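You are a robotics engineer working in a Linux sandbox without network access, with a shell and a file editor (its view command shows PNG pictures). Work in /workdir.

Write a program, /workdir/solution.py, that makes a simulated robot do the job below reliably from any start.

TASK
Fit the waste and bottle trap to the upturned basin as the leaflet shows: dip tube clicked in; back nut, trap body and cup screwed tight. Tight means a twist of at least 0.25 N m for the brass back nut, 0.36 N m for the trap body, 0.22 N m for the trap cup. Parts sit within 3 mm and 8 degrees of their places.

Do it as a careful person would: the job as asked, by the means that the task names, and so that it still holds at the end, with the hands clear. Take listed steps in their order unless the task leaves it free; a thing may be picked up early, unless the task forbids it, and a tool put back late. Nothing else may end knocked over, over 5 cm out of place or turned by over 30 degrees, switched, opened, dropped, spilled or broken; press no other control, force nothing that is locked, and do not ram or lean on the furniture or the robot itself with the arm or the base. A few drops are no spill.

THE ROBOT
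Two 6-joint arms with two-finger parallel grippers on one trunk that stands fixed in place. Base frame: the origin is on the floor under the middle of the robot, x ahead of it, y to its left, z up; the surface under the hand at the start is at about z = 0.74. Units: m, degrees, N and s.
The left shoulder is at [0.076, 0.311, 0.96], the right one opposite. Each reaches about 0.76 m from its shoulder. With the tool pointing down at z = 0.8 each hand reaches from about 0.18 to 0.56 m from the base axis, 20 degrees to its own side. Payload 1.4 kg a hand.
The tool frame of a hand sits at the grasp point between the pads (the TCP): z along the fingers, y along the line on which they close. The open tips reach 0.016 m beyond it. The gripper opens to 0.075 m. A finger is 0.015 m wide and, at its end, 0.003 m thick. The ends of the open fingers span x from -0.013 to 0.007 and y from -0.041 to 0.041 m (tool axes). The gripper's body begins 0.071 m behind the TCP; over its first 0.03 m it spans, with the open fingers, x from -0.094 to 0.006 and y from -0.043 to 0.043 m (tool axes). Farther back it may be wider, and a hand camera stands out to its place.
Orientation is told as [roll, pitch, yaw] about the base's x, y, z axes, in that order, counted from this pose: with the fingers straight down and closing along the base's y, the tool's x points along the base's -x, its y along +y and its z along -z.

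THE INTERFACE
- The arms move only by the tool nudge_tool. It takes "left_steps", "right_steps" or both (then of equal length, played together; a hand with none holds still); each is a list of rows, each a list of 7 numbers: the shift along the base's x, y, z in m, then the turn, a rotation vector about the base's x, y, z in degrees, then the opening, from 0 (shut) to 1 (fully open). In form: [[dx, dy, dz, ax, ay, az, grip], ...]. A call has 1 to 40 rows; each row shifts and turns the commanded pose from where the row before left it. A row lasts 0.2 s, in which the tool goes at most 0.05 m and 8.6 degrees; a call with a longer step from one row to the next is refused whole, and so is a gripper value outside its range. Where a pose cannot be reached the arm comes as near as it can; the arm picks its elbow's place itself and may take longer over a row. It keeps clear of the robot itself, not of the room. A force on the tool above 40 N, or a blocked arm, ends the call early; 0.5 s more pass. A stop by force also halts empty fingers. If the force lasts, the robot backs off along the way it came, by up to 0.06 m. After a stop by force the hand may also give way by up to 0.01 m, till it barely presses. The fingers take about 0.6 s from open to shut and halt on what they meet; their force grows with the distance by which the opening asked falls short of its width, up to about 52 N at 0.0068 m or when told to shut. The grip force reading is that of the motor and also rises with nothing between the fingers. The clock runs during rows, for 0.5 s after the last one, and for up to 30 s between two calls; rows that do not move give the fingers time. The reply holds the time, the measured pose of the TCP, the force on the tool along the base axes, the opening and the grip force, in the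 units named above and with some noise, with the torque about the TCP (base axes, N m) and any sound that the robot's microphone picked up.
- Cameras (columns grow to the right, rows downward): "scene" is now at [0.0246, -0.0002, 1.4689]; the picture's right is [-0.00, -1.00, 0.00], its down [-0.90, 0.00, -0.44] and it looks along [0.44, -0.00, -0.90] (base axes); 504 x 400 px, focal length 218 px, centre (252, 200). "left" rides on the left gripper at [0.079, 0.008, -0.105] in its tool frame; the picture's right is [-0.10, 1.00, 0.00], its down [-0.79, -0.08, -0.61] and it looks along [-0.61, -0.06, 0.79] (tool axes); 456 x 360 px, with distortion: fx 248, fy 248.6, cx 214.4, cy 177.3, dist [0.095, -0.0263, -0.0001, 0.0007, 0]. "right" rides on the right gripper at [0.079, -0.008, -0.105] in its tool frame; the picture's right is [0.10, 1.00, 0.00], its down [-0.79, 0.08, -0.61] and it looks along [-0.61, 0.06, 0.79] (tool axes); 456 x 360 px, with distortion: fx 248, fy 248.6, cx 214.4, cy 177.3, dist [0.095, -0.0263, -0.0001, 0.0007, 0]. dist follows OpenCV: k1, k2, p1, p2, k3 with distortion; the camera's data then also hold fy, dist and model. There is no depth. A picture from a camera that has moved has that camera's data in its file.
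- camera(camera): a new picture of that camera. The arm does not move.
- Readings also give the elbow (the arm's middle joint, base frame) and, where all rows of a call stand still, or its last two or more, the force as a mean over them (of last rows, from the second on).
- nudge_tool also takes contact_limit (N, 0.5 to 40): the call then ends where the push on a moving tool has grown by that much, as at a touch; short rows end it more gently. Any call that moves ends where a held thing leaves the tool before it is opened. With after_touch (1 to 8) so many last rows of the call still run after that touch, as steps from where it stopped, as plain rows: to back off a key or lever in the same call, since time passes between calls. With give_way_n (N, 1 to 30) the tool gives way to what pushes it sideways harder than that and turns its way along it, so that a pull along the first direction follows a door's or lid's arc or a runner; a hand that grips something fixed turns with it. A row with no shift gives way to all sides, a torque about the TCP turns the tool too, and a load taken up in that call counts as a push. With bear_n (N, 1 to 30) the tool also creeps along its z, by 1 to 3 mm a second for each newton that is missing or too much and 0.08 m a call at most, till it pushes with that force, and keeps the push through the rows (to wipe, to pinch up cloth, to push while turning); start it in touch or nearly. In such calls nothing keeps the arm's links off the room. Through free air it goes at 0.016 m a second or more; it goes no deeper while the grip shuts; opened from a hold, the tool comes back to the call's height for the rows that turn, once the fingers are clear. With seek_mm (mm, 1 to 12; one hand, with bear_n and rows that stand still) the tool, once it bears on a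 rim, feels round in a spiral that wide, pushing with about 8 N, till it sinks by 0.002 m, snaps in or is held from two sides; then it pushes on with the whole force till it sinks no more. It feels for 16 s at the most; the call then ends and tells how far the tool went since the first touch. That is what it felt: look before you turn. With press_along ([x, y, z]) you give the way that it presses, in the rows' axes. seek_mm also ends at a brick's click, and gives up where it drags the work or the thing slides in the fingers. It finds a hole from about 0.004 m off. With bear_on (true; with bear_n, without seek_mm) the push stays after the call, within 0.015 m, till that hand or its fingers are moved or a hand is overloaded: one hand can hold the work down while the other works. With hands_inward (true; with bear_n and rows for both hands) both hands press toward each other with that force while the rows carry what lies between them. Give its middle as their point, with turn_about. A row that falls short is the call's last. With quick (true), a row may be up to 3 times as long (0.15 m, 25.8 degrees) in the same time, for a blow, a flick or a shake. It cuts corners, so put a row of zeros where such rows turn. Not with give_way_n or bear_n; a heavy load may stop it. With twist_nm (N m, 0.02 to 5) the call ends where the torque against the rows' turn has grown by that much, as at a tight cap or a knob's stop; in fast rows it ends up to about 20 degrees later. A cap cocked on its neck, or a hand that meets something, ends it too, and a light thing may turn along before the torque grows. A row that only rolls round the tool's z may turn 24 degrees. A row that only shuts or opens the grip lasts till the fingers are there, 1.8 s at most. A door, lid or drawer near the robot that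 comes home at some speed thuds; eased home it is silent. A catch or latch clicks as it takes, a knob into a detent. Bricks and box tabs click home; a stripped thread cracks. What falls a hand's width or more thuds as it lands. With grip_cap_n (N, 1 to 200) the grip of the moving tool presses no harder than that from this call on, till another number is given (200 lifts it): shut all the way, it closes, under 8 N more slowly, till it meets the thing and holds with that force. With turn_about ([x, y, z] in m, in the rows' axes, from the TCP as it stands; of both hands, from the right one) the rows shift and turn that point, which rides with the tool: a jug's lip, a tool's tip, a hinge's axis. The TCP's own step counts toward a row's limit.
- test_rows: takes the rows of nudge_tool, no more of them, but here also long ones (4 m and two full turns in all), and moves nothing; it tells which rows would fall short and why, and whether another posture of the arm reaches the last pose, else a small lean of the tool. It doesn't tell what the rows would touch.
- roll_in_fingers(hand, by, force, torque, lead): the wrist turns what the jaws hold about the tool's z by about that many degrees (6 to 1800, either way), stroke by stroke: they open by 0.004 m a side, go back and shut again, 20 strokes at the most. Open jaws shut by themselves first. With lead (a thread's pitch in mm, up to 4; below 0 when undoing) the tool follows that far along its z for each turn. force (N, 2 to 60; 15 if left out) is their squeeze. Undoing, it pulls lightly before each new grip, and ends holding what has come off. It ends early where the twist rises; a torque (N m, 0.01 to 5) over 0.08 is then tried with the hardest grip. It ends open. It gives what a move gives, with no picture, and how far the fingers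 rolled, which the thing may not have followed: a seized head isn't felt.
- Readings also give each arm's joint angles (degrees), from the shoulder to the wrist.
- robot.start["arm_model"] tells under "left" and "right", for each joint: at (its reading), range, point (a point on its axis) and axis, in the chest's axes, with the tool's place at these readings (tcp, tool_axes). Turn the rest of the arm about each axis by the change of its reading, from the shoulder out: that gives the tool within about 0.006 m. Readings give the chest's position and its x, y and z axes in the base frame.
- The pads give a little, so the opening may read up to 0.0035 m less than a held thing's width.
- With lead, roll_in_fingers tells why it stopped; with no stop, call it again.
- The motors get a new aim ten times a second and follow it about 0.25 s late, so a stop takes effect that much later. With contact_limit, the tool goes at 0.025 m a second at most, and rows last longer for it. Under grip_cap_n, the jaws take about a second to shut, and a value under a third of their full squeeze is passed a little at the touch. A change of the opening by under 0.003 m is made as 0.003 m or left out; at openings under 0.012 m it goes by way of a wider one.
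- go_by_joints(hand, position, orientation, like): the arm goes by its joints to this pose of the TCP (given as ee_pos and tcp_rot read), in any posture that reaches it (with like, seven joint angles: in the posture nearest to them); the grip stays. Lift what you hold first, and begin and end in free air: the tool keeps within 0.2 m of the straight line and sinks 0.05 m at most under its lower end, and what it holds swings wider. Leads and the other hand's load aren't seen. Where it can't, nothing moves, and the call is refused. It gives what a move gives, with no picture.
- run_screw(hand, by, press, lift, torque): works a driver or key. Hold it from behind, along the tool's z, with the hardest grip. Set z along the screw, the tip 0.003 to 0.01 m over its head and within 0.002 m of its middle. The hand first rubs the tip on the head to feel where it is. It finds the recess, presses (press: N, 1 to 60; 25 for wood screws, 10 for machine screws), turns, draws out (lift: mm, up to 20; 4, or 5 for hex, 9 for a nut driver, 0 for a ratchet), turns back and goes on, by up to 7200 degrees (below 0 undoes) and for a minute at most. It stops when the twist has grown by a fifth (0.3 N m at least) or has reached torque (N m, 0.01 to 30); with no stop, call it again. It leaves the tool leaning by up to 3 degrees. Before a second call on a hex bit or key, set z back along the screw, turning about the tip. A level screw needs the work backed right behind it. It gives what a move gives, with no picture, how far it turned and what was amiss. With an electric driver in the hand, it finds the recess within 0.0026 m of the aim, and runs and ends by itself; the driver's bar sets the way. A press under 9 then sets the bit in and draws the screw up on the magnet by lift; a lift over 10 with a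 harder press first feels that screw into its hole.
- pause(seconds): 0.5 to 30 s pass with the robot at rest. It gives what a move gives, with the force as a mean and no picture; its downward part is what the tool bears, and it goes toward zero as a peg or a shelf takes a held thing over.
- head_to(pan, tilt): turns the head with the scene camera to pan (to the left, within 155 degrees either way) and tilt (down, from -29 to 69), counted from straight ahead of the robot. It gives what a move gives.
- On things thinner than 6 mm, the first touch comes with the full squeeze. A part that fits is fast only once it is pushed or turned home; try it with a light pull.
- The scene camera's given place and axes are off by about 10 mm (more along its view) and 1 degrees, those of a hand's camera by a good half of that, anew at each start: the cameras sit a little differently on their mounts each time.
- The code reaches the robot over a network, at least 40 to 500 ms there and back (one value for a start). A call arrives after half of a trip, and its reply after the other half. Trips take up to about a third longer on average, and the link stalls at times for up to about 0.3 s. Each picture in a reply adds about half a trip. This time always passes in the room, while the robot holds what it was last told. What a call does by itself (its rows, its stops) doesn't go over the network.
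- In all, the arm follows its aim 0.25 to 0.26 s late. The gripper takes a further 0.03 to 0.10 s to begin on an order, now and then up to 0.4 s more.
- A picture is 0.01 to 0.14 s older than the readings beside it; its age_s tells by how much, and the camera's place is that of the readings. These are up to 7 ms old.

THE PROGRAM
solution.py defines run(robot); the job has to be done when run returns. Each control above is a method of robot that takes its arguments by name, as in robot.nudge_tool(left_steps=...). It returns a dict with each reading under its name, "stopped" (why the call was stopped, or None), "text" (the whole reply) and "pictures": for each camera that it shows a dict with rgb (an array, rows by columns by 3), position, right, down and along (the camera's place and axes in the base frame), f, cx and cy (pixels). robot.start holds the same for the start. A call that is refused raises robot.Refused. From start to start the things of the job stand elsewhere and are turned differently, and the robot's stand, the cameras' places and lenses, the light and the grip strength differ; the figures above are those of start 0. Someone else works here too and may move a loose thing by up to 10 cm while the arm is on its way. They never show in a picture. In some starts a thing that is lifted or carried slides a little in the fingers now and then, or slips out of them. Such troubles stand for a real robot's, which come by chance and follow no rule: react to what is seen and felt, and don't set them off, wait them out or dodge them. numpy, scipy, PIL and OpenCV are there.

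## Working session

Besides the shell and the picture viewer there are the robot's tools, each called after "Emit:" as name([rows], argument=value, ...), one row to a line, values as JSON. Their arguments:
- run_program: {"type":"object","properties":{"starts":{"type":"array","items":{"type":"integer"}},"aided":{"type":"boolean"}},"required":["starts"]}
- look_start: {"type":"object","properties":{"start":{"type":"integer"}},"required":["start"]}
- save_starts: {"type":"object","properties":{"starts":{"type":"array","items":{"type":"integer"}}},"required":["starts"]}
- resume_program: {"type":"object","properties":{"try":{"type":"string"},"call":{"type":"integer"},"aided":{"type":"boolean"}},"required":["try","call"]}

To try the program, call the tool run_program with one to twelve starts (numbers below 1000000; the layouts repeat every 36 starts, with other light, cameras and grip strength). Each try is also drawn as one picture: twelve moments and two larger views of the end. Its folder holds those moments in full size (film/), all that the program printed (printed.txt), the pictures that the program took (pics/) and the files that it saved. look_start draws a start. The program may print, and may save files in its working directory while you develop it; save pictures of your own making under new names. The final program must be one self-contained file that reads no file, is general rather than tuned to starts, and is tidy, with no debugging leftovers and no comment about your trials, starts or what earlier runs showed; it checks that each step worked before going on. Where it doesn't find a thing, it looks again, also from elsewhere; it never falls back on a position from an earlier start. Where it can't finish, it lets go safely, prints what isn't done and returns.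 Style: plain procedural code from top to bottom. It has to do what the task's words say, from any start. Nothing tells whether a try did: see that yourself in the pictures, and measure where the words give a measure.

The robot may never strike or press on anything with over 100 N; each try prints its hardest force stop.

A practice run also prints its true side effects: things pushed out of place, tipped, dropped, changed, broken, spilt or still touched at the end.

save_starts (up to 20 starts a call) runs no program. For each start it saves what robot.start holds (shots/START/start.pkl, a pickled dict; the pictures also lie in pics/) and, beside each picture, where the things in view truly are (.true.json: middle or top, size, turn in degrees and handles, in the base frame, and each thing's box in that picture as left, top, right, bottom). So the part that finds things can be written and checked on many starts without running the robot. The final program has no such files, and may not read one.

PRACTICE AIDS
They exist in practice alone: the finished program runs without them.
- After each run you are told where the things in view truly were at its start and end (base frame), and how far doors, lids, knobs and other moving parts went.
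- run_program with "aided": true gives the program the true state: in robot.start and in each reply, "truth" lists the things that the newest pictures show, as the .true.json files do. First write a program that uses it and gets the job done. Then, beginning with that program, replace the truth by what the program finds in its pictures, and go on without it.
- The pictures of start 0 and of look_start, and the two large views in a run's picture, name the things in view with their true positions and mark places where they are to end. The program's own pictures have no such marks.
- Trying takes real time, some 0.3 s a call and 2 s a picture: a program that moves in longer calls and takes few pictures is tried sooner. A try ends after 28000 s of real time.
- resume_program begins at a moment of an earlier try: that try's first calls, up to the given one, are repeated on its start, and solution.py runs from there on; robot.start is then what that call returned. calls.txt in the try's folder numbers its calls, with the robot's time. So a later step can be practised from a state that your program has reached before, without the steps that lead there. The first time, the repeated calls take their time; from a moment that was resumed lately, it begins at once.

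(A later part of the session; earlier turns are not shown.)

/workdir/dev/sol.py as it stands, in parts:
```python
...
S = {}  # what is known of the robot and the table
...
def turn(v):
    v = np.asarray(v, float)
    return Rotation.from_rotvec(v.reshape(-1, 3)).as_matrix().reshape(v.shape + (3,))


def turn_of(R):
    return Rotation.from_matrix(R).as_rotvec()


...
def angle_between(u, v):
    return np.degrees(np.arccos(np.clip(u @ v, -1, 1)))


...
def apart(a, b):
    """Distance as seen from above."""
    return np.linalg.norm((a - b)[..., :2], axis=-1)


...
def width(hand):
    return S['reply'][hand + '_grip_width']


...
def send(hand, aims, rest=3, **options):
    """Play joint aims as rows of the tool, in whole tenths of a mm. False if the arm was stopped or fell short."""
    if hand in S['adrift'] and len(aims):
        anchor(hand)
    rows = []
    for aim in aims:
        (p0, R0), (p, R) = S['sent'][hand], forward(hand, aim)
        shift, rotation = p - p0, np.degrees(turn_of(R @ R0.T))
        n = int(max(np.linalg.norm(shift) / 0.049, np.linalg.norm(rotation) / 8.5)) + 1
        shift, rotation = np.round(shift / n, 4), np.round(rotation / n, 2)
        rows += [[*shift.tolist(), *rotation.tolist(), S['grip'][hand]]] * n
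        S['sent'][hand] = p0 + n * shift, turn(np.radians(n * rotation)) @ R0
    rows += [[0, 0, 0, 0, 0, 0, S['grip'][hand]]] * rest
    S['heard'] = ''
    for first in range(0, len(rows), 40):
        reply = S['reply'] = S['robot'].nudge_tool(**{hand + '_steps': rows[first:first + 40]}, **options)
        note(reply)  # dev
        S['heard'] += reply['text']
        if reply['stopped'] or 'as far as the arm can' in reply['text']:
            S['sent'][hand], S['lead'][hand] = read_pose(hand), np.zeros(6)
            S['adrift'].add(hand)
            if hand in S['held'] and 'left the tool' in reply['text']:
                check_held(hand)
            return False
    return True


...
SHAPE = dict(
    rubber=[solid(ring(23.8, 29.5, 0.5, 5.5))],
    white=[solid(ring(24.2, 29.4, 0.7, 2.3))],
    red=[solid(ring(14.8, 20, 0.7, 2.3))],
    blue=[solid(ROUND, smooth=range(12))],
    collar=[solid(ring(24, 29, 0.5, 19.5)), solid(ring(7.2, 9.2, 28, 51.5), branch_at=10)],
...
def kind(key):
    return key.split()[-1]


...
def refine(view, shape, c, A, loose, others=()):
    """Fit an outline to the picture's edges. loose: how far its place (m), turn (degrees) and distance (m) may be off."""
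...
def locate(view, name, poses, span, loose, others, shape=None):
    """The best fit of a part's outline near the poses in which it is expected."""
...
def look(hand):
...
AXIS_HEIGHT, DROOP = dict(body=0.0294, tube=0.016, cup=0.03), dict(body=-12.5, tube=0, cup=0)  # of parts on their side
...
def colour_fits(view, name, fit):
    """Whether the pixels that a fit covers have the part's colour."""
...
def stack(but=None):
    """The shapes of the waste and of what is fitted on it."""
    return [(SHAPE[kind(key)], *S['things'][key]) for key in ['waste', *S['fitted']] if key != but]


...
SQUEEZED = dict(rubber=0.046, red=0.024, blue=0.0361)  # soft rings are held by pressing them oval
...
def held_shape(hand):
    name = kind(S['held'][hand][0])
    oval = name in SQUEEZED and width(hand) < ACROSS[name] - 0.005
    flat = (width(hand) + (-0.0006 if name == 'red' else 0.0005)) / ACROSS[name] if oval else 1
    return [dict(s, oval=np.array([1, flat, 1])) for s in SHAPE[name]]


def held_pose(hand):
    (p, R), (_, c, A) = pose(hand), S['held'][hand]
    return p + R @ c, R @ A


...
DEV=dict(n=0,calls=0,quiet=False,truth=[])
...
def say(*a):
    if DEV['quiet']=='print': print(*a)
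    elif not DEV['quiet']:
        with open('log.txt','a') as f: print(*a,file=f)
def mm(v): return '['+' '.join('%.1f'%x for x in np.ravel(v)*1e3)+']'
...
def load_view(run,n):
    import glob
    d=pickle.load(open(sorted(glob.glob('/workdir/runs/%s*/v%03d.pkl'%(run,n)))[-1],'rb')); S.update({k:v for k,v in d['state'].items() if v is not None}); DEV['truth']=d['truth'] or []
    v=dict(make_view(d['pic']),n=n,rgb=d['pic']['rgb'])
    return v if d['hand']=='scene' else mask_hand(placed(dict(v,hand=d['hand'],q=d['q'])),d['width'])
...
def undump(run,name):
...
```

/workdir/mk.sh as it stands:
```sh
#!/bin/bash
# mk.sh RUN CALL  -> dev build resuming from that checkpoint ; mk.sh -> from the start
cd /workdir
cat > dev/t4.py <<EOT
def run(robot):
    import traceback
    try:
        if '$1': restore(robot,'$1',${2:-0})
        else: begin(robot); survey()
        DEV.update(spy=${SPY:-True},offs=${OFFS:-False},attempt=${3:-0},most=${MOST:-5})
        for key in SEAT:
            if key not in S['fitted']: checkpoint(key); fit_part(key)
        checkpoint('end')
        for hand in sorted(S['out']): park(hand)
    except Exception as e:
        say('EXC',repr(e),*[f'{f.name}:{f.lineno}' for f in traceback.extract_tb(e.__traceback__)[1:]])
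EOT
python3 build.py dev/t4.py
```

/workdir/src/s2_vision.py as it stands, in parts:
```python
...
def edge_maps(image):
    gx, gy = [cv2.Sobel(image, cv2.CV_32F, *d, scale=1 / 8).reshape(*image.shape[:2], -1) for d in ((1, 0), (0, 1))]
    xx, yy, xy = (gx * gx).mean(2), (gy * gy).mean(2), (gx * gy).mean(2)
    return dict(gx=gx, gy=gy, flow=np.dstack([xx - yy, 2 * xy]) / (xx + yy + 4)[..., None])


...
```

```bash
cd /workdir; grep -n "^def search" -A32 src/s2_vision.py | cut -d- -f2- | grep -v '# dev$' | cut -c1-190; cd dev; cat > e4.py <<'EOT'
from sol import *
import time
v=load_view('078_start13',49); DEV['quiet']=True; h=v['hand']; key,c,A=S['held'][h]; S['reply']={h+'_grip_width':0.0521}
p,R=v['p'],v['R']; own=dict(v,eye=(v['eye']-p)@R,axes=v['axes']@R)
print(mm(c),A.round(2).tolist(),mm(S['mount'][h][0]))
for dy in (0,-0.003,0.003):
  for loose in (([0.004,0.0008,0.004],[1.5,5,3],0.0015),([0.01,0.005,0.01],8,0.01)):
    f=locate(own,'nut',[(c+[0,dy,0],A)],0.012,loose,[],held_shape(h)); print(dy,'%.2f'%f['match'],mm(f['c']-c),np.degrees(turn_of(f['A']@A.T)).round(1))
EOT
timeout 100 python3 e4.py; grep -n "^mount" ../runs/078_start13/log.txt
```

```text
243:def search(view, shape, poses, span, depths, cue, others):
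    """Slide an outline over the picture; cue is a map that is high on the thing. Gives the best (score, c, A)."""
    cue = cv2.GaussianBlur(cue, (0, 0), 1.2)
    rise = np.dstack([cv2.Sobel(cue, cv2.CV_32F, *d, scale=1 / 8) for d in ((1, 0), (0, 1))])
    rise /= np.sqrt((rise * rise).sum(2, keepdims=True) + 0.02 ** 2)
    maps = np.dstack([cv2.GaussianBlur(view['flow'], (0, 0), 1.0) * 1.4, rise, np.full_like(view['free'], -0.15)])
    m = int(span * view['f'][0] / np.linalg.norm(poses[0][0] - view['eye'])) + 1
    maps, found = np.pad(maps * view['free'][..., None], ((2 * m, 2 * m), (2 * m, 2 * m), (0, 0))), []
    for c, A in poses:
        X, T, O = [v[::max(1, len(v) // 130)] for v in outline(shape, c, A, view['eye'], others)]
        worth = np.where(O.any(1), 1, 0.5)
        for depth in depths:
            c1 = view['eye'] + (c - view['eye']) * depth
            px, n = flatten(view, X + c1 - c, T, O)
            weights = np.c_[(n[:, 0] ** 2 - n[:, 1] ** 2) * worth, 2 * n[:, 0] * n[:, 1] * worth,
                            -n * O.any(1)[:, None], worth].astype(np.float32)
            score = np.zeros((2 * m + 1, 2 * m + 1), np.float32)
            for (x, y), weight in zip(np.round(px).astype(int) + 2 * m, weights):
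                if m <= x < maps.shape[1] - m and m <= y < maps.shape[0] - m:
                    score += maps[y - m:y + m + 1, x - m:x + m + 1] @ weight
            y, x = np.unravel_index(score.argmax(), score.shape)
            d0, d = unit(c1 - view['eye']), ray(view, project(view, c1) + [x - m, y - m])
            c1, A1 = view['eye'] + d * np.linalg.norm(c1 - view['eye']), turn(np.cross(d0, d) * 0.5) @ A
            found.append((score.max() / (worth.sum() + 1e-6) + 2 * agreement(view, shape, c1, A1), c1, A1))
    best = []
    for score, c1, A1 in sorted(found, key=lambda f: -f[0]):
        if all(np.linalg.norm(project(view, c1) - project(view, c2)) > 4 or np.linalg.norm(turn_of(A1 @ A2.T)) > 0.3
               for _, c2, A2 in best):
            best.append((score, c1, A1))
    return best[:4]


def locate(view, name, poses, span, loose, others, shape=None):
[6.8 -0.0 20.0] [[-0.71, 0.41, -0.57], [0.5, 0.87, 0.0], [0.5, -0.28, -0.82]] [71.5 -5.5 -104.6]
0 0.27 [-5.5 -1.2 -2.8] [-0.1 -0.6  0.4]
0 0.38 [-11.7 -0.0 5.9] [ 0.3 -2.4  0. ]
-0.003 0.27 [-5.5 -1.3 -2.9] [-0.5 -0.6 -0.1]
-0.003 0.38 [-11.7 -0.0 5.8] [ 0.2 -2.4  0. ]
0.003 0.31 [-5.8 -0.5 -2.7] [ 0.6 -0.1  0.1]
0.003 0.38 [-11.7 0.0 5.9] [ 0.4 -2.4  0.2]
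1:mount left [ 6.1 -3.2 -4.4] 0.77
2:mount right [ 8.7 -3.3  0.4] 0.79
```

```bash
cd /workdir/dev; cat >> e4.py <<'EOT'
def draw(v,own,fs,cx,cy,hw=75,sc=4):
    ims=[]
    for f in fs:
        im=cv2.resize(v['rgb'][:,:,::-1],None,fx=sc,fy=sc,interpolation=cv2.INTER_CUBIC);im=(255*(im/255.)**0.7).astype(np.uint8)
        for p,u in zip(*f['dbg']): cv2.circle(im,tuple(np.round((p+0.5)*sc).astype(int)),1,(0,255,0) if u>0.25 else (0,0,255),-1)
        ims.append(im[(cy-hw*2//3)*sc:(cy+hw*2//3)*sc,(cx-hw)*sc:(cx+hw)*sc][::-1,::-1])
    cv2.imwrite('z.png',np.hstack(ims))
own2=dict(own,**edge_maps((own['warm']-own['cool'])*96))
fs=[locate(o,'nut',[(c,A)],0.018,([0.01,0.005,0.01],8,0.01),[],held_shape(h)) for o in (own,own2)]
for f in fs: print('%.2f'%f['match'],mm(f['c']-c),np.degrees(turn_of(f['A']@A.T)).round(1))
m=fs[0]['dbg'][0].mean(0).astype(int); draw(v,own,fs,*m,hw=80,sc=3)
EOT
timeout 100 python3 e4.py | tail -2; grep -n "^def edge_maps" -A22 ../src/s2_vision.py | cut -d- -f2- | cut -c1-170;  grep -n "^def make_view" -A16 ../src/s2_vision.py | cut -d- -f2- | cut -c1-170
```

```text
0.38 [-11.7 -0.0 5.9] [ 0.3 -2.4  0. ]
0.54 [-11.4 -0.1 4.7] [0.5 0.5 0.2]
108:def edge_maps(image):
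    gx, gy = [cv2.Sobel(image, cv2.CV_32F, *d, scale=1 / 8).reshape(*image.shape[:2], -1) for d in ((1, 0), (0, 1))]
    xx, yy, xy = (gx * gx).mean(2), (gy * gy).mean(2), (gx * gy).mean(2)
    return dict(gx=gx, gy=gy, flow=np.dstack([xx - yy, 2 * xy]) / (xx + yy + 4)[..., None])


def make_view(picture):
    rgb = picture['rgb'].astype(np.float32)
    tint = np.log(cv2.GaussianBlur(rgb, (0, 0), 1.0) + 4)
    return dict(edge_maps(cv2.GaussianBlur(np.sqrt(rgb + 8) * 16, (0, 0), 0.8)), grey=rgb.mean(2),
                linear=cv2.GaussianBlur((rgb / 255) ** 2.2, (0, 0), 0.5),
                warm=tint[..., 0] - tint[..., 1], cool=tint[..., 2] - tint[..., 1], light=tint.mean(2),
                eye=np.array(picture['position'], float),
                axes=Rotation.from_matrix([picture['right'], picture['down'], picture['along']]).as_matrix(),
                f=np.array([picture['f'], picture.get('fy', picture['f'])]),
                centre=np.array([picture['cx'], picture['cy']]), k=np.array(picture.get('dist', [0, 0]))[:2],
                free=np.pad(np.ones(np.subtract(rgb.shape[:2], 6), np.float32), 3))


def project(view, X):
    v = (X - view['eye']) @ view['axes'].T
    u = v[..., :2] / v[..., 2:].clip(0.005)
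    r2 = (u * u).sum(-1, keepdims=True).clip(0, 2.5)
114:def make_view(picture):
    rgb = picture['rgb'].astype(np.float32)
    tint = np.log(cv2.GaussianBlur(rgb, (0, 0), 1.0) + 4)
    return dict(edge_maps(cv2.GaussianBlur(np.sqrt(rgb + 8) * 16, (0, 0), 0.8)), grey=rgb.mean(2),
                linear=cv2.GaussianBlur((rgb / 255) ** 2.2, (0, 0), 0.5),
                warm=tint[..., 0] - tint[..., 1], cool=tint[..., 2] - tint[..., 1], light=tint.mean(2),
                eye=np.array(picture['position'], float),
                axes=Rotation.from_matrix([picture['right'], picture['down'], picture['along']]).as_matrix(),
                f=np.array([picture['f'], picture.get('fy', picture['f'])]),
                centre=np.array([picture['cx'], picture['cy']]), k=np.array(picture.get('dist', [0, 0]))[:2],
                free=np.pad(np.ones(np.subtract(rgb.shape[:2], 6), np.float32), 3))


def project(view, X):
    v = (X - view['eye']) @ view['axes'].T
    u = v[..., :2] / v[..., 2:].clip(0.005)
    r2 = (u * u).sum(-1, keepdims=True).clip(0, 2.5)
```

View /workdir/dev/z.png

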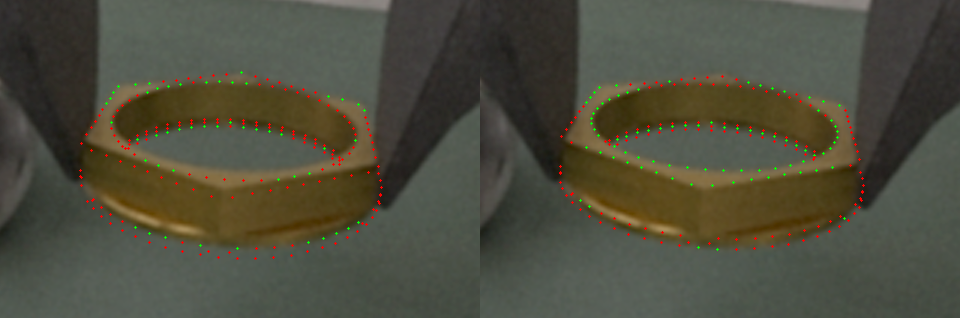

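```bash
cd /workdir/dev; cat > e5.py <<'EOT'
from sol import *
import glob,os
DEV['quiet']=True
for R in ['078_start13','078_start8','078_start12','073_start0','073_start2','073_start6','072_start4','069_start5']:
    F=[f for f in undump(R,'fits') if f[1]=='nut']; seen={}
    for f in F:
        if f[4]>seen.get(f[0],[0]*5)[4]: seen[f[0]]=f
    out=[]
    for n,f in list(seen.items())[:9]:
        v=load_view(R,n)
        if 'hand' not in v: continue
        held=np.linalg.norm(f[2])<0.2
        if held: v=dict(v,eye=(v['eye']-v['p'])@v['R'],axes=v['axes']@v['R'])
        cue=(v['warm']-v['cool']); base=cv2.GaussianBlur(np.sqrt(v['rgb'].astype(np.float32)+8)*16,(0,0),0.8)
        r=[]
        for im in (base,np.dstack([base,cue*96]),np.dstack([base*1.3,cue*160]),cue*96):
            g=refine(dict(v,**edge_maps(im)),SHAPE['nut'],f[2],f[3],(0.004,3,0.001),[]); r.append('%d'%(100*g['match']))
        out.append(('h' if held else '')+'/'.join(r))
    print(R,*out)
EOT
timeout 300 python3 e5.py; grep -n "^def refine" -A50 ../src/s2_vision.py | cut -d- -f2- | grep -v '# dev$' | awk 'NR>1 && /^def /{exit} {print}' | cut -c1-170
```

```text
078_start13 19/19/19/6 64/65/64/64 68/68/69/64 69/67/69/59 h29/27/26/22 h35/35/38/36 h42/42/40/42 h39/38/42/4 30/28/29/11
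078_start8 24/23/25/4 18/16/18/1 28/27/28/2 20/18/20/2 60/60/61/45 71/68/66/66 70/69/68/64 h73/74/72/67 h71/71/71/69
078_start12 19/19/20/2 14/13/14/1 63/62/62/59 69/68/70/67 73/66/68/61 h60/58/57/51 h65/66/68/57 h66/67/67/53 h38/39/39/25
073_start0 23/22/23/2 22/21/23/1 9/8/9/3 51/50/52/7 19/17/20/14 63/62/63/37 61/60/61/44 60/61/60/38 71/70/69/65
073_start2 18/18/20/4 66/62/56/42 68/69/72/66 69/69/68/57 h56/55/57/54 h16/15/17/13 32/31/31/5 30/30/31/6 35/34/35/4
073_start6 21/20/21/3 14/14/15/2 17/16/17/2 60/60/59/48 63/65/63/54 71/73/73/62 70/72/72/65 67/60/60/57 66/63/63/54
072_start4 59/60/56/30 62/63/63/61 81/82/83/83 65/64/52/33 65/66/67/58 67/65/68/57 66/65/66/59 69/66/67/56 68/67/67/56
069_start5 61/65/66/64 64/62/62/59 69/69/67/63 68/68/66/65 h64/61/62/57 h56/54/57/46 h60/58/60/49 h39/41/37/32 49/49/47/46
195:def refine(view, shape, c, A, loose, others=()):
    """Fit an outline to the picture's edges. loose: how far its place (m), turn (degrees) and distance (m) may be off."""
    c0, A0, along = c, A, np.r_[unit(c - view['eye']), 0, 0, 0] / loose[2]
    W = np.diag(1 / np.r_[np.broadcast_to(loose[0], 3), np.radians(np.broadcast_to(loose[1], 3))] ** 2)
    W += np.outer(along, along)
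    for reach in (4, 3, 2, 1.5, 1.5):
        X, T, O = outline(shape, c, A, view['eye'], others)
        px, n = flatten(view, X, T, O)
        off, sure = find_edges(view, px, n, reach)
        J, worth = slopes(view, X, n, c), np.where(O.any(1), 1, 0.6)
        away, d = np.r_[c - c0, turn_of(A @ A0.T)], np.zeros(6)
        for _ in range(6):
            w = sure * worth / (1 + ((off - J @ d) / (0.3 * reach)) ** 2) ** 2
            d = np.linalg.solve(J.T @ (J * w[:, None]) + W, J.T @ (w * off) - W @ away)
        c, A = c + d[:3], turn(d[3:]) @ A
    seen = worth * (sample(view['free'], px) > 0.99)
    match = (sure * worth * (abs(off - J @ d) < 0.8)).sum() / (seen.sum() + 3)
    fit = dict(c=c, A=A, shape=shape, match=match, seen=seen.sum())
    return fit
```

```bash
cd /workdir; python3 - <<'EOT'
import sys; sys.path.insert(0,'dev'); from ed import *
cut('s6_handle.py','check_held','''def fit_held(view, hand, deep):
    """Fit the held part in the tool's axes: near where it was, then as it may have slid or tipped between the pads."""
    (key, c, A), p, R = S['held'][hand], view['p'], view['R']
    own, pad = dict(view, eye=(view['eye'] - p) @ R, axes=view['axes'] @ R), np.array([0, 0, 0.01])
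    others = [(shape, (c1 - p) @ R, R.T @ A1) for shape, c1, A1 in stack() if apart(c1, p) < 0.05]
    searches = [[((0, -3.5, 3.5), 0.006, deep)], [((-8, 8, -16, 16), 0.006, 0.0015)],
                [((0, -12, 12, -25, 25, -40, 40), 0.018, 0.012), ((0, -3.5, 3.5), 0.005, 0.004)],
                [((-55, 55, -70, 70, -85, 85), 0.018, 0.012), ((0, -3.5, 3.5), 0.005, 0.004)]]
    name, fit = kind(key), dict(match=0, c=c, A=A)
    for steps in searches[:3 + (name in DROOP)]:
        new = dict(c=c, A=A)
        for tips, span, deep in steps:
            poses = [(pad + Y @ (new['c'] - pad), Y @ new['A']) for Y in turn(np.radians(tips)[:, None] * [0, 1, 0])]
            new = locate(own, name, poses, span, ([0.004, 0.0008, 0.004], [1.5, 5, 3], deep), others, held_shape(hand))
        change = angle_between(new['A'][:, 2], A[:, 2]) / 200 + 8 * np.linalg.norm(new['c'] - c)
        between = abs(new['c'][1] - c[1]) < (0.008 if name in DROOP else 0.004)
        if between and new['match'] > max(fit['match'] + 0.02 + 0.04 * len(steps[1:]), min(0.5, 0.28 + change)):
            fit = new
        if fit['match'] > 0.5:
            break
    return dict(fit, seen=fit['match'] > 0.3 and colour_fits(own, name, fit))


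def check_held(hand, view=None, deep=0.0007):
    """See how the part sits in the fingers. Gives by how many degrees it has tipped in them."""
    key, c, A = S['held'][hand]
    view = view or look(hand)
    fit = fit_held(view, hand, deep)
    tipped = angle_between(fit['A'][:, 2], A[:, 2])
    say('  held', view['n'], '%.2f' % fit['match'], mm(fit['c'] - c), 'tip %.1f w %.1f' % (tipped, width(hand) * 1e3), '' if fit['seen'] else 'unseen')  # dev
    if width(hand) < S['across'] - 0.006 and not (fit['seen'] and kind(key) in SQUEEZED):
        S['lost at'] = held_pose(hand)[0]
        del S['held'][hand]
        raise RuntimeError(f'the {key} slipped out of the fingers')
    if fit['seen']:
        S['held'][hand] = key, fit['c'], fit['A']
    return tipped * fit['seen']
''')
EOT
./mk.sh; cd dev; cat > e6.py <<'EOT'
from sol import *
import re,sys,time,glob
DEV['quiet']=True
for R in sys.argv[1:]:
    L=open(glob.glob('/workdir/runs/'+R+'*')[0]+'/log.txt').read().split('\n')
    for l in L:
        m=re.match(r'  held (\d+) ([\d.]+) (\[.*?\]) tip ([\d.]+) w ([\d.]+)',l)
        if m and float(m.group(2))<0.5:
            v=load_view(R,int(m.group(1))); h=v['hand']
            if h not in S['held']: continue
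            S['reply']={h+'_grip_width':float(m.group(5))/1e3}; key,c,A=S['held'][h]; t=time.time()
            f=fit_held(v,h,0.0007); old=np.array(m.group(3)[1:-1].split(),float)/1e3
            if abs(f['match']-float(m.group(2)))>0.06 and f['match']>0 or np.linalg.norm(f['c']-c-old)>0.002 and float(m.group(2))>0.3:
                print(R,m.group(1),key[:6],m.group(2),m.group(3),m.group(4),'-> %.2f'%f['match'],mm(f['c']-c),'%.0f'%angle_between(f['A'][:,2],A[:,2]),f['seen'],'%.1fs'%(time.time()-t))
EOT
timeout 400 python3 e6.py 078_start13 078_start8 078_start12 073_start4 073_start2 073_start0 073_start6| cut -c1-130 | head -40
```

```text
078_start13 49 nut 0.00 [0.0 0.0 0.0] 0.0 -> 0.59 [-12.8 -0.0 6.3] 1 True 0.6s
078_start13 50 nut 0.30 [-5.5 -2.9 -3.7] 1.2 -> 0.50 [-12.0 -0.3 5.3] 1 True 1.0s
073_start4 30 first  0.49 [-3.7 0.1 -5.8] 24.4 -> 0.58 [-7.3 -0.7 -5.0] 19 True 0.3s
073_start4 33 first  0.37 [11.3 -2.0 10.6] 9.2 -> 0.00 [0.0 0.0 0.0] 0 False 0.4s
073_start4 43 first  0.43 [-0.2 -0.0 -0.3] 3.9 -> 0.53 [-4.0 -3.5 6.1] 2 True 0.4s
073_start4 70 second 0.42 [-1.7 0.7 2.2] 1.8 -> 0.39 [-0.1 0.3 0.0] 1 True 0.5s
073_start4 80 white 0.32 [6.6 -0.1 -4.5] 39.2 -> 0.00 [0.0 0.0 0.0] 0 False 0.6s
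073_start4 85 white 0.44 [0.5 0.3 -1.0] 1.1 -> 0.41 [-1.6 -0.1 -0.3] 3 False 0.6s
073_start4 87 white 0.44 [0.6 0.3 -1.2] 1.0 -> 0.42 [-1.5 0.0 -0.3] 3 False 0.6s
073_start2 22 first  0.49 [-2.4 -0.2 3.0] 0.8 -> 0.40 [2.0 -1.0 0.4] 10 True 0.3s
073_start2 27 collar 0.00 [0.0 0.0 0.0] 0.0 -> 0.55 [6.2 -3.1 4.2] 10 True 0.5s
073_start2 28 collar 0.00 [0.0 0.0 0.0] 0.0 -> 0.43 [-4.0 -2.1 -4.3] 6 True 0.6s
073_start2 108 red 0.41 [0.6 0.8 -0.4] 0.2 -> 0.64 [6.8 -0.1 -9.6] 1 True 0.4s
073_start2 109 red 0.41 [0.5 0.4 1.0] 1.7 -> 0.51 [7.1 -0.5 -10.0] 0 True 0.4s
073_start2 110 red 0.37 [-0.8 -1.0 -2.4] 6.7 -> 0.47 [5.1 -1.6 -8.2] 2 True 0.4s
073_start0 198 tube 0.18 [-4.0 3.5 2.1] 3.3 -> 0.71 [33.1 -0.5 -79.6] 70 True 1.1s
073_start0 199 tube 0.22 [15.7 -1.8 -44.7] 33.9 -> 0.63 [32.8 -0.5 -79.2] 70 True 0.5s
073_start0 200 tube 0.18 [-17.4 1.3 9.3] 13.4 -> 0.56 [32.8 -0.6 -78.7] 70 True 1.1s
073_start0 202 tube 0.23 [9.5 0.3 -20.4] 22.4 -> 0.63 [33.6 -0.7 -77.8] 68 True 1.0s
073_start0 205 tube 0.46 [-1.5 -2.0 -10.6] 11.4 -> 0.43 [-0.0 -2.9 -8.8] 8 True 1.0s
073_start0 206 tube 0.47 [-22.9 6.2 35.3] 40.6 -> 0.54 [-17.7 5.6 30.0] 41 True 0.7s
073_start0 232 tube 0.26 [22.8 1.1 -24.1] 26.2 -> 0.50 [30.0 -1.3 -71.4] 67 True 1.0s
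073_start0 233 tube 0.23 [13.6 0.1 -35.2] 38.5 -> 0.65 [30.8 -0.3 -76.4] 65 True 0.4s
073_start6 151 tube 0.31 [37.1 5.3 -34.2] 43.0 -> 0.00 [0.0 0.0 0.0] 0 False 0.5s
073_start6 154 tube 0.32 [-3.1 0.2 3.8] 3.7 -> 0.00 [0.0 0.0 0.0] 0 False 1.0s
073_start6 156 tube 0.42 [-1.7 -3.3 -27.0] 20.5 -> 0.30 [0.5 0.3 0.0] 0 False 1.1s
073_start6 171 tube 0.47 [0.4 -0.2 -1.5] 1.3 -> 0.45 [0.6 -0.4 -3.6] 3 True 0.5s
073_start6 172 tube 0.47 [-0.2 -0.2 -0.9] 1.1 -> 0.61 [5.0 -3.1 -20.1] 14 True 0.3s
```

```bash
cd /workdir; for f in overview likely_places follow_board; do awk "/^def $f\\(/{f=1;print;next} f&&/^def /{exit} f" src/s4_find.py | grep -v '# dev$' | grep -v '^$' | cut -c1-180; done; for f in gap_to_things part_points; do awk "/^def $f\\(/{f=1;print;next} f&&/^def /{exit} f" src/s3_room.py | grep -v '^$' | cut -c1-180; done; grep -n "^SYMMETRY\|^DROOP\|^AXIS_HEIGHT\|^HEIGHT\|^LOOSE\|^ON_BOARD" -A1 src/*.py | cut -c1-200 | grep -v '^--'; grep -n "basin=" -A2 src/s2_vision.py | cut -c1-200
```

```text
def overview(tilt=55):
    """A picture of the whole table from the head, with the arms out of the way."""
    for hand in sorted(S['out']):
        park(hand)
    S['reply'] = S['robot'].head_to(pan=0, tilt=tilt)
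    reply = S['robot'].camera(camera='scene')
    view = make_view(reply['pictures']['scene'])
    S['head'] = read_table(dict(view, eye=view['eye'] + S['head shift']))
def likely_places():
    """Places where the head sees something small that is not yet known, the likeliest first."""
    taken = from_above(unexplained(), 0.012)
    score = np.minimum(ring_mean(taken, 0, 0.032), 0.6) - 0.8 * ring_mean(taken, 0.055, 0.075) + 0.1 * ring_mean(taken, 0, 0.04)
    score *= np.where(S['clutter'][1][0] > 0, 1, 0.5) * (S['edge'] > 0)
    score *= (np.minimum(*[apart(GRID, shoulder) for shoulder in SHOULDER.values()]) < 0.78) & (abs(GRID[..., 1]) < 0.7)
    places = []
    while score.max() > 0.1 and len(places) < 12:
        places.append(GRID.reshape(-1, 3)[score.argmax()] + UP * 0.012)
        score[apart(GRID, places[-1]) < 0.055] = 0
    return places
def follow_board():
    """Whether the head sees the board elsewhere than it was; the washers on it have then gone with it."""
    (c0, A0), (c, A) = S['board'], find_board() or S['board']
    Y = yawed(wrap(2 * yaw_of(A0.T @ A[:, 0])) / 2)
    moved = apart(c, c0) > 0.025 or abs(yaw_of(Y[:, 0])) > 8
    if moved:
        move_board(c - c0, Y)
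    return moved
def gap_to_things(X, skip=()):
    """Distance from the known parts, from everything else that stands on the table, and from the plate."""
    gap = np.min([gap_to_plate(X), *[np.hypot(on_grid(away, X), (X[..., 2] - top).clip(0)) for away, top in S['clutter']]], 0)
    for key, (c, A) in S['things'].items():
        near = apart(X, c) < (0.24 if key == 'basin' else 0.18)
        if key not in skip and near.any():
            gap[near] = np.minimum(gap[near], distance(SHAPE[kind(key)], c, A, X[near]))
    return gap
def part_points(name, c, A):
    """Small balls on a part's outside."""
    a = np.arange(8) * np.pi / 4
    rims = [s['origin'] + np.c_[r * np.cos(a), r * np.sin(a), 0 * a + z] @ s['axes'].T for s in SHAPE[name]
            for r in [s['P'][:, 0].max()] for z in np.linspace(s['P'][:, 1].min(), s['P'][:, 1].max(), 3)]
    X = c + np.concatenate(rims) @ A.T
    return np.c_[X, np.full(len(X), 0.002)]
src/s4_find.py:6:ON_BOARD = {'first rubber': (0.09, -ROW), 'white': (0, -ROW), 'second rubber': (-0.09, -ROW), 'red': (0.05, ROW),
src/s4_find.py-7-            'blue': (-0.05, ROW)}
src/s4_find.py:8:LOOSE = ('collar', 'nut', 'body', 'tube', 'cup')
src/s4_find.py:9:HEIGHT = dict(rubber=0.006, white=0.003, red=0.003, blue=0.004, collar=0.02, nut=0.011, body=0.071, tube=0.08, cup=0.048)
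src/s4_find.py:10:SYMMETRY = dict.fromkeys(HEIGHT, 0) | dict(collar=360, nut=60, body=360)  # degrees after which a part looks the same
src/s4_find.py:11:AXIS_HEIGHT, DROOP = dict(body=0.0294, tube=0.016, cup=0.03), dict(body=-12.5, tube=0, cup=0)  # of parts on their side
src/s4_find.py-12-
33:    basin=[solid([(0, -132), (132, -132), (132, -130), (124, -130), (120, -112), (110, -90), (95, -76), (70, -67),
34-                  (40, -63), (0, -62)], smooth=range(4, 9))])
35-SHAPE['trap'] = SHAPE['body'] + [solid(ring(14.3, 16.1, 17, 96.2))]
```

```bash
cd /workdir; grep -n "ways_to_rest\|is_perched\|lost at\|ways_to_hang" src/*.py | cut -c1-170; awk '/^def recognise\(/{f=1;print;next} f&&/^def /{exit} f' src/s4_find.py | grep '# dev$' | cut -c1-250; awk '/^def survey\(/{f=1;print;next} f&&/^def /{exit} f' src/s4_find.py | grep -v '# dev$' | cut -c1-170
```

```text
src/s4_find.py:168:def ways_to_rest(name, place, fallen=False):
src/s4_find.py:178:def ways_to_hang(key):
src/s4_find.py:186:def is_perched(c, A):
src/s4_find.py:224:    if is_perched(c, A):
src/s4_find.py:274:        if believable(seen, name, fit) and not known and fit['match'] > 0.42 * is_perched(fit['c'], fit['A']):
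src/s4_find.py:354:            recognise(view, {key: ways_to_rest(key, place + shift) for key in missing}, 0.04)
src/s6_handle.py:52:        S['lost at'] = held_pose(hand)[0]
src/s6_handle.py:104:            find_again(key, S['lost at'])
src/s6_handle.py:115:            S['lost at'] = S['things'].pop(key)[0]
src/s6_handle.py:204:    if view and recognise(view, {key: ways_to_rest(name, place, True)}, span):
src/s6_handle.py:206:    on_basin = [(c + UP * (basin[2] - 0.006 - TABLE), A) for c, A in ways_to_rest(name, basin, True)]
src/s6_handle.py:219:            if view and recognise(view, {key: ways_to_hang(key)}, 0.025):
src/s7_fit.py:367:    S['foot'], S['lost at'] = None, S['things'].pop(key)[0]
src/s9_run.py:11:              'foot': None, 'lost at': None, 'board': (UP * 0.5, np.eye(3)),
src/s9_run.py:54:    dropped_on = attempt and not S['held'] and key not in S['things'] and apart(S['lost at'], on_axis(0)) < 0.03
src/s9_run.py:66:    S['foot'], S['lost at'] = None, on_axis(SEAT[key])
src/s9_run.py:71:    lost_at, S['lost at'] = S['lost at'], S['things'].pop(key)[0]
src/s9_run.py:74:    S['lost at'] = lost_at
    say('  nothing', view['n'], 'at', mm(poses[0][0]), '%.2f %.2f' % (fit['match'], fit['agreement']), known, fit.get('dbg2')) if not found else None  # dev
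def survey():
    """Find everything, and learn how far each arm is from where it reads to be."""
    for tilt in (55, 48, 62):
        overview(tilt)
        if find_basin_and_board():
            break
    else:
        raise RuntimeError('the basin and the washer board were not found')
    map_clutter()
    places, from_head, seen = likely_places(), S['things']['waste'][0], 0
    for hand in SIDE:
        for reach, side, slant in ((0.22, 0, 25), (0.15, 60, 45), (0.15, -60, 45), (0.14, 0, 50)):
            view = look_at(hand, S['things']['waste'][0], reach, side, slant)
            seen += bool(view and sight_waste(view, 0.06 if reach > 0.2 else 0.03))
    if seen < 2:
        raise RuntimeError('the waste was not found')
    S['surveyed'] = True
    shift = S['head shift'] = at_height(S['things']['waste'][0] - from_head, 0)
    S['head']['eye'] = S['head']['eye'] + shift
    move_board(shift)
    for place in places[:len(LOOSE) + 1]:
        missing = [key for key in LOOSE if key not in S['things']]
        view = missing and view_of(place + shift, 0.22)
        if view:
            recognise(view, {key: ways_to_rest(key, place + shift) for key in missing}, 0.04)
    for key in LOOSE:
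        if key not in S['things']:
            find_again(key, None)
    map_clutter()
```

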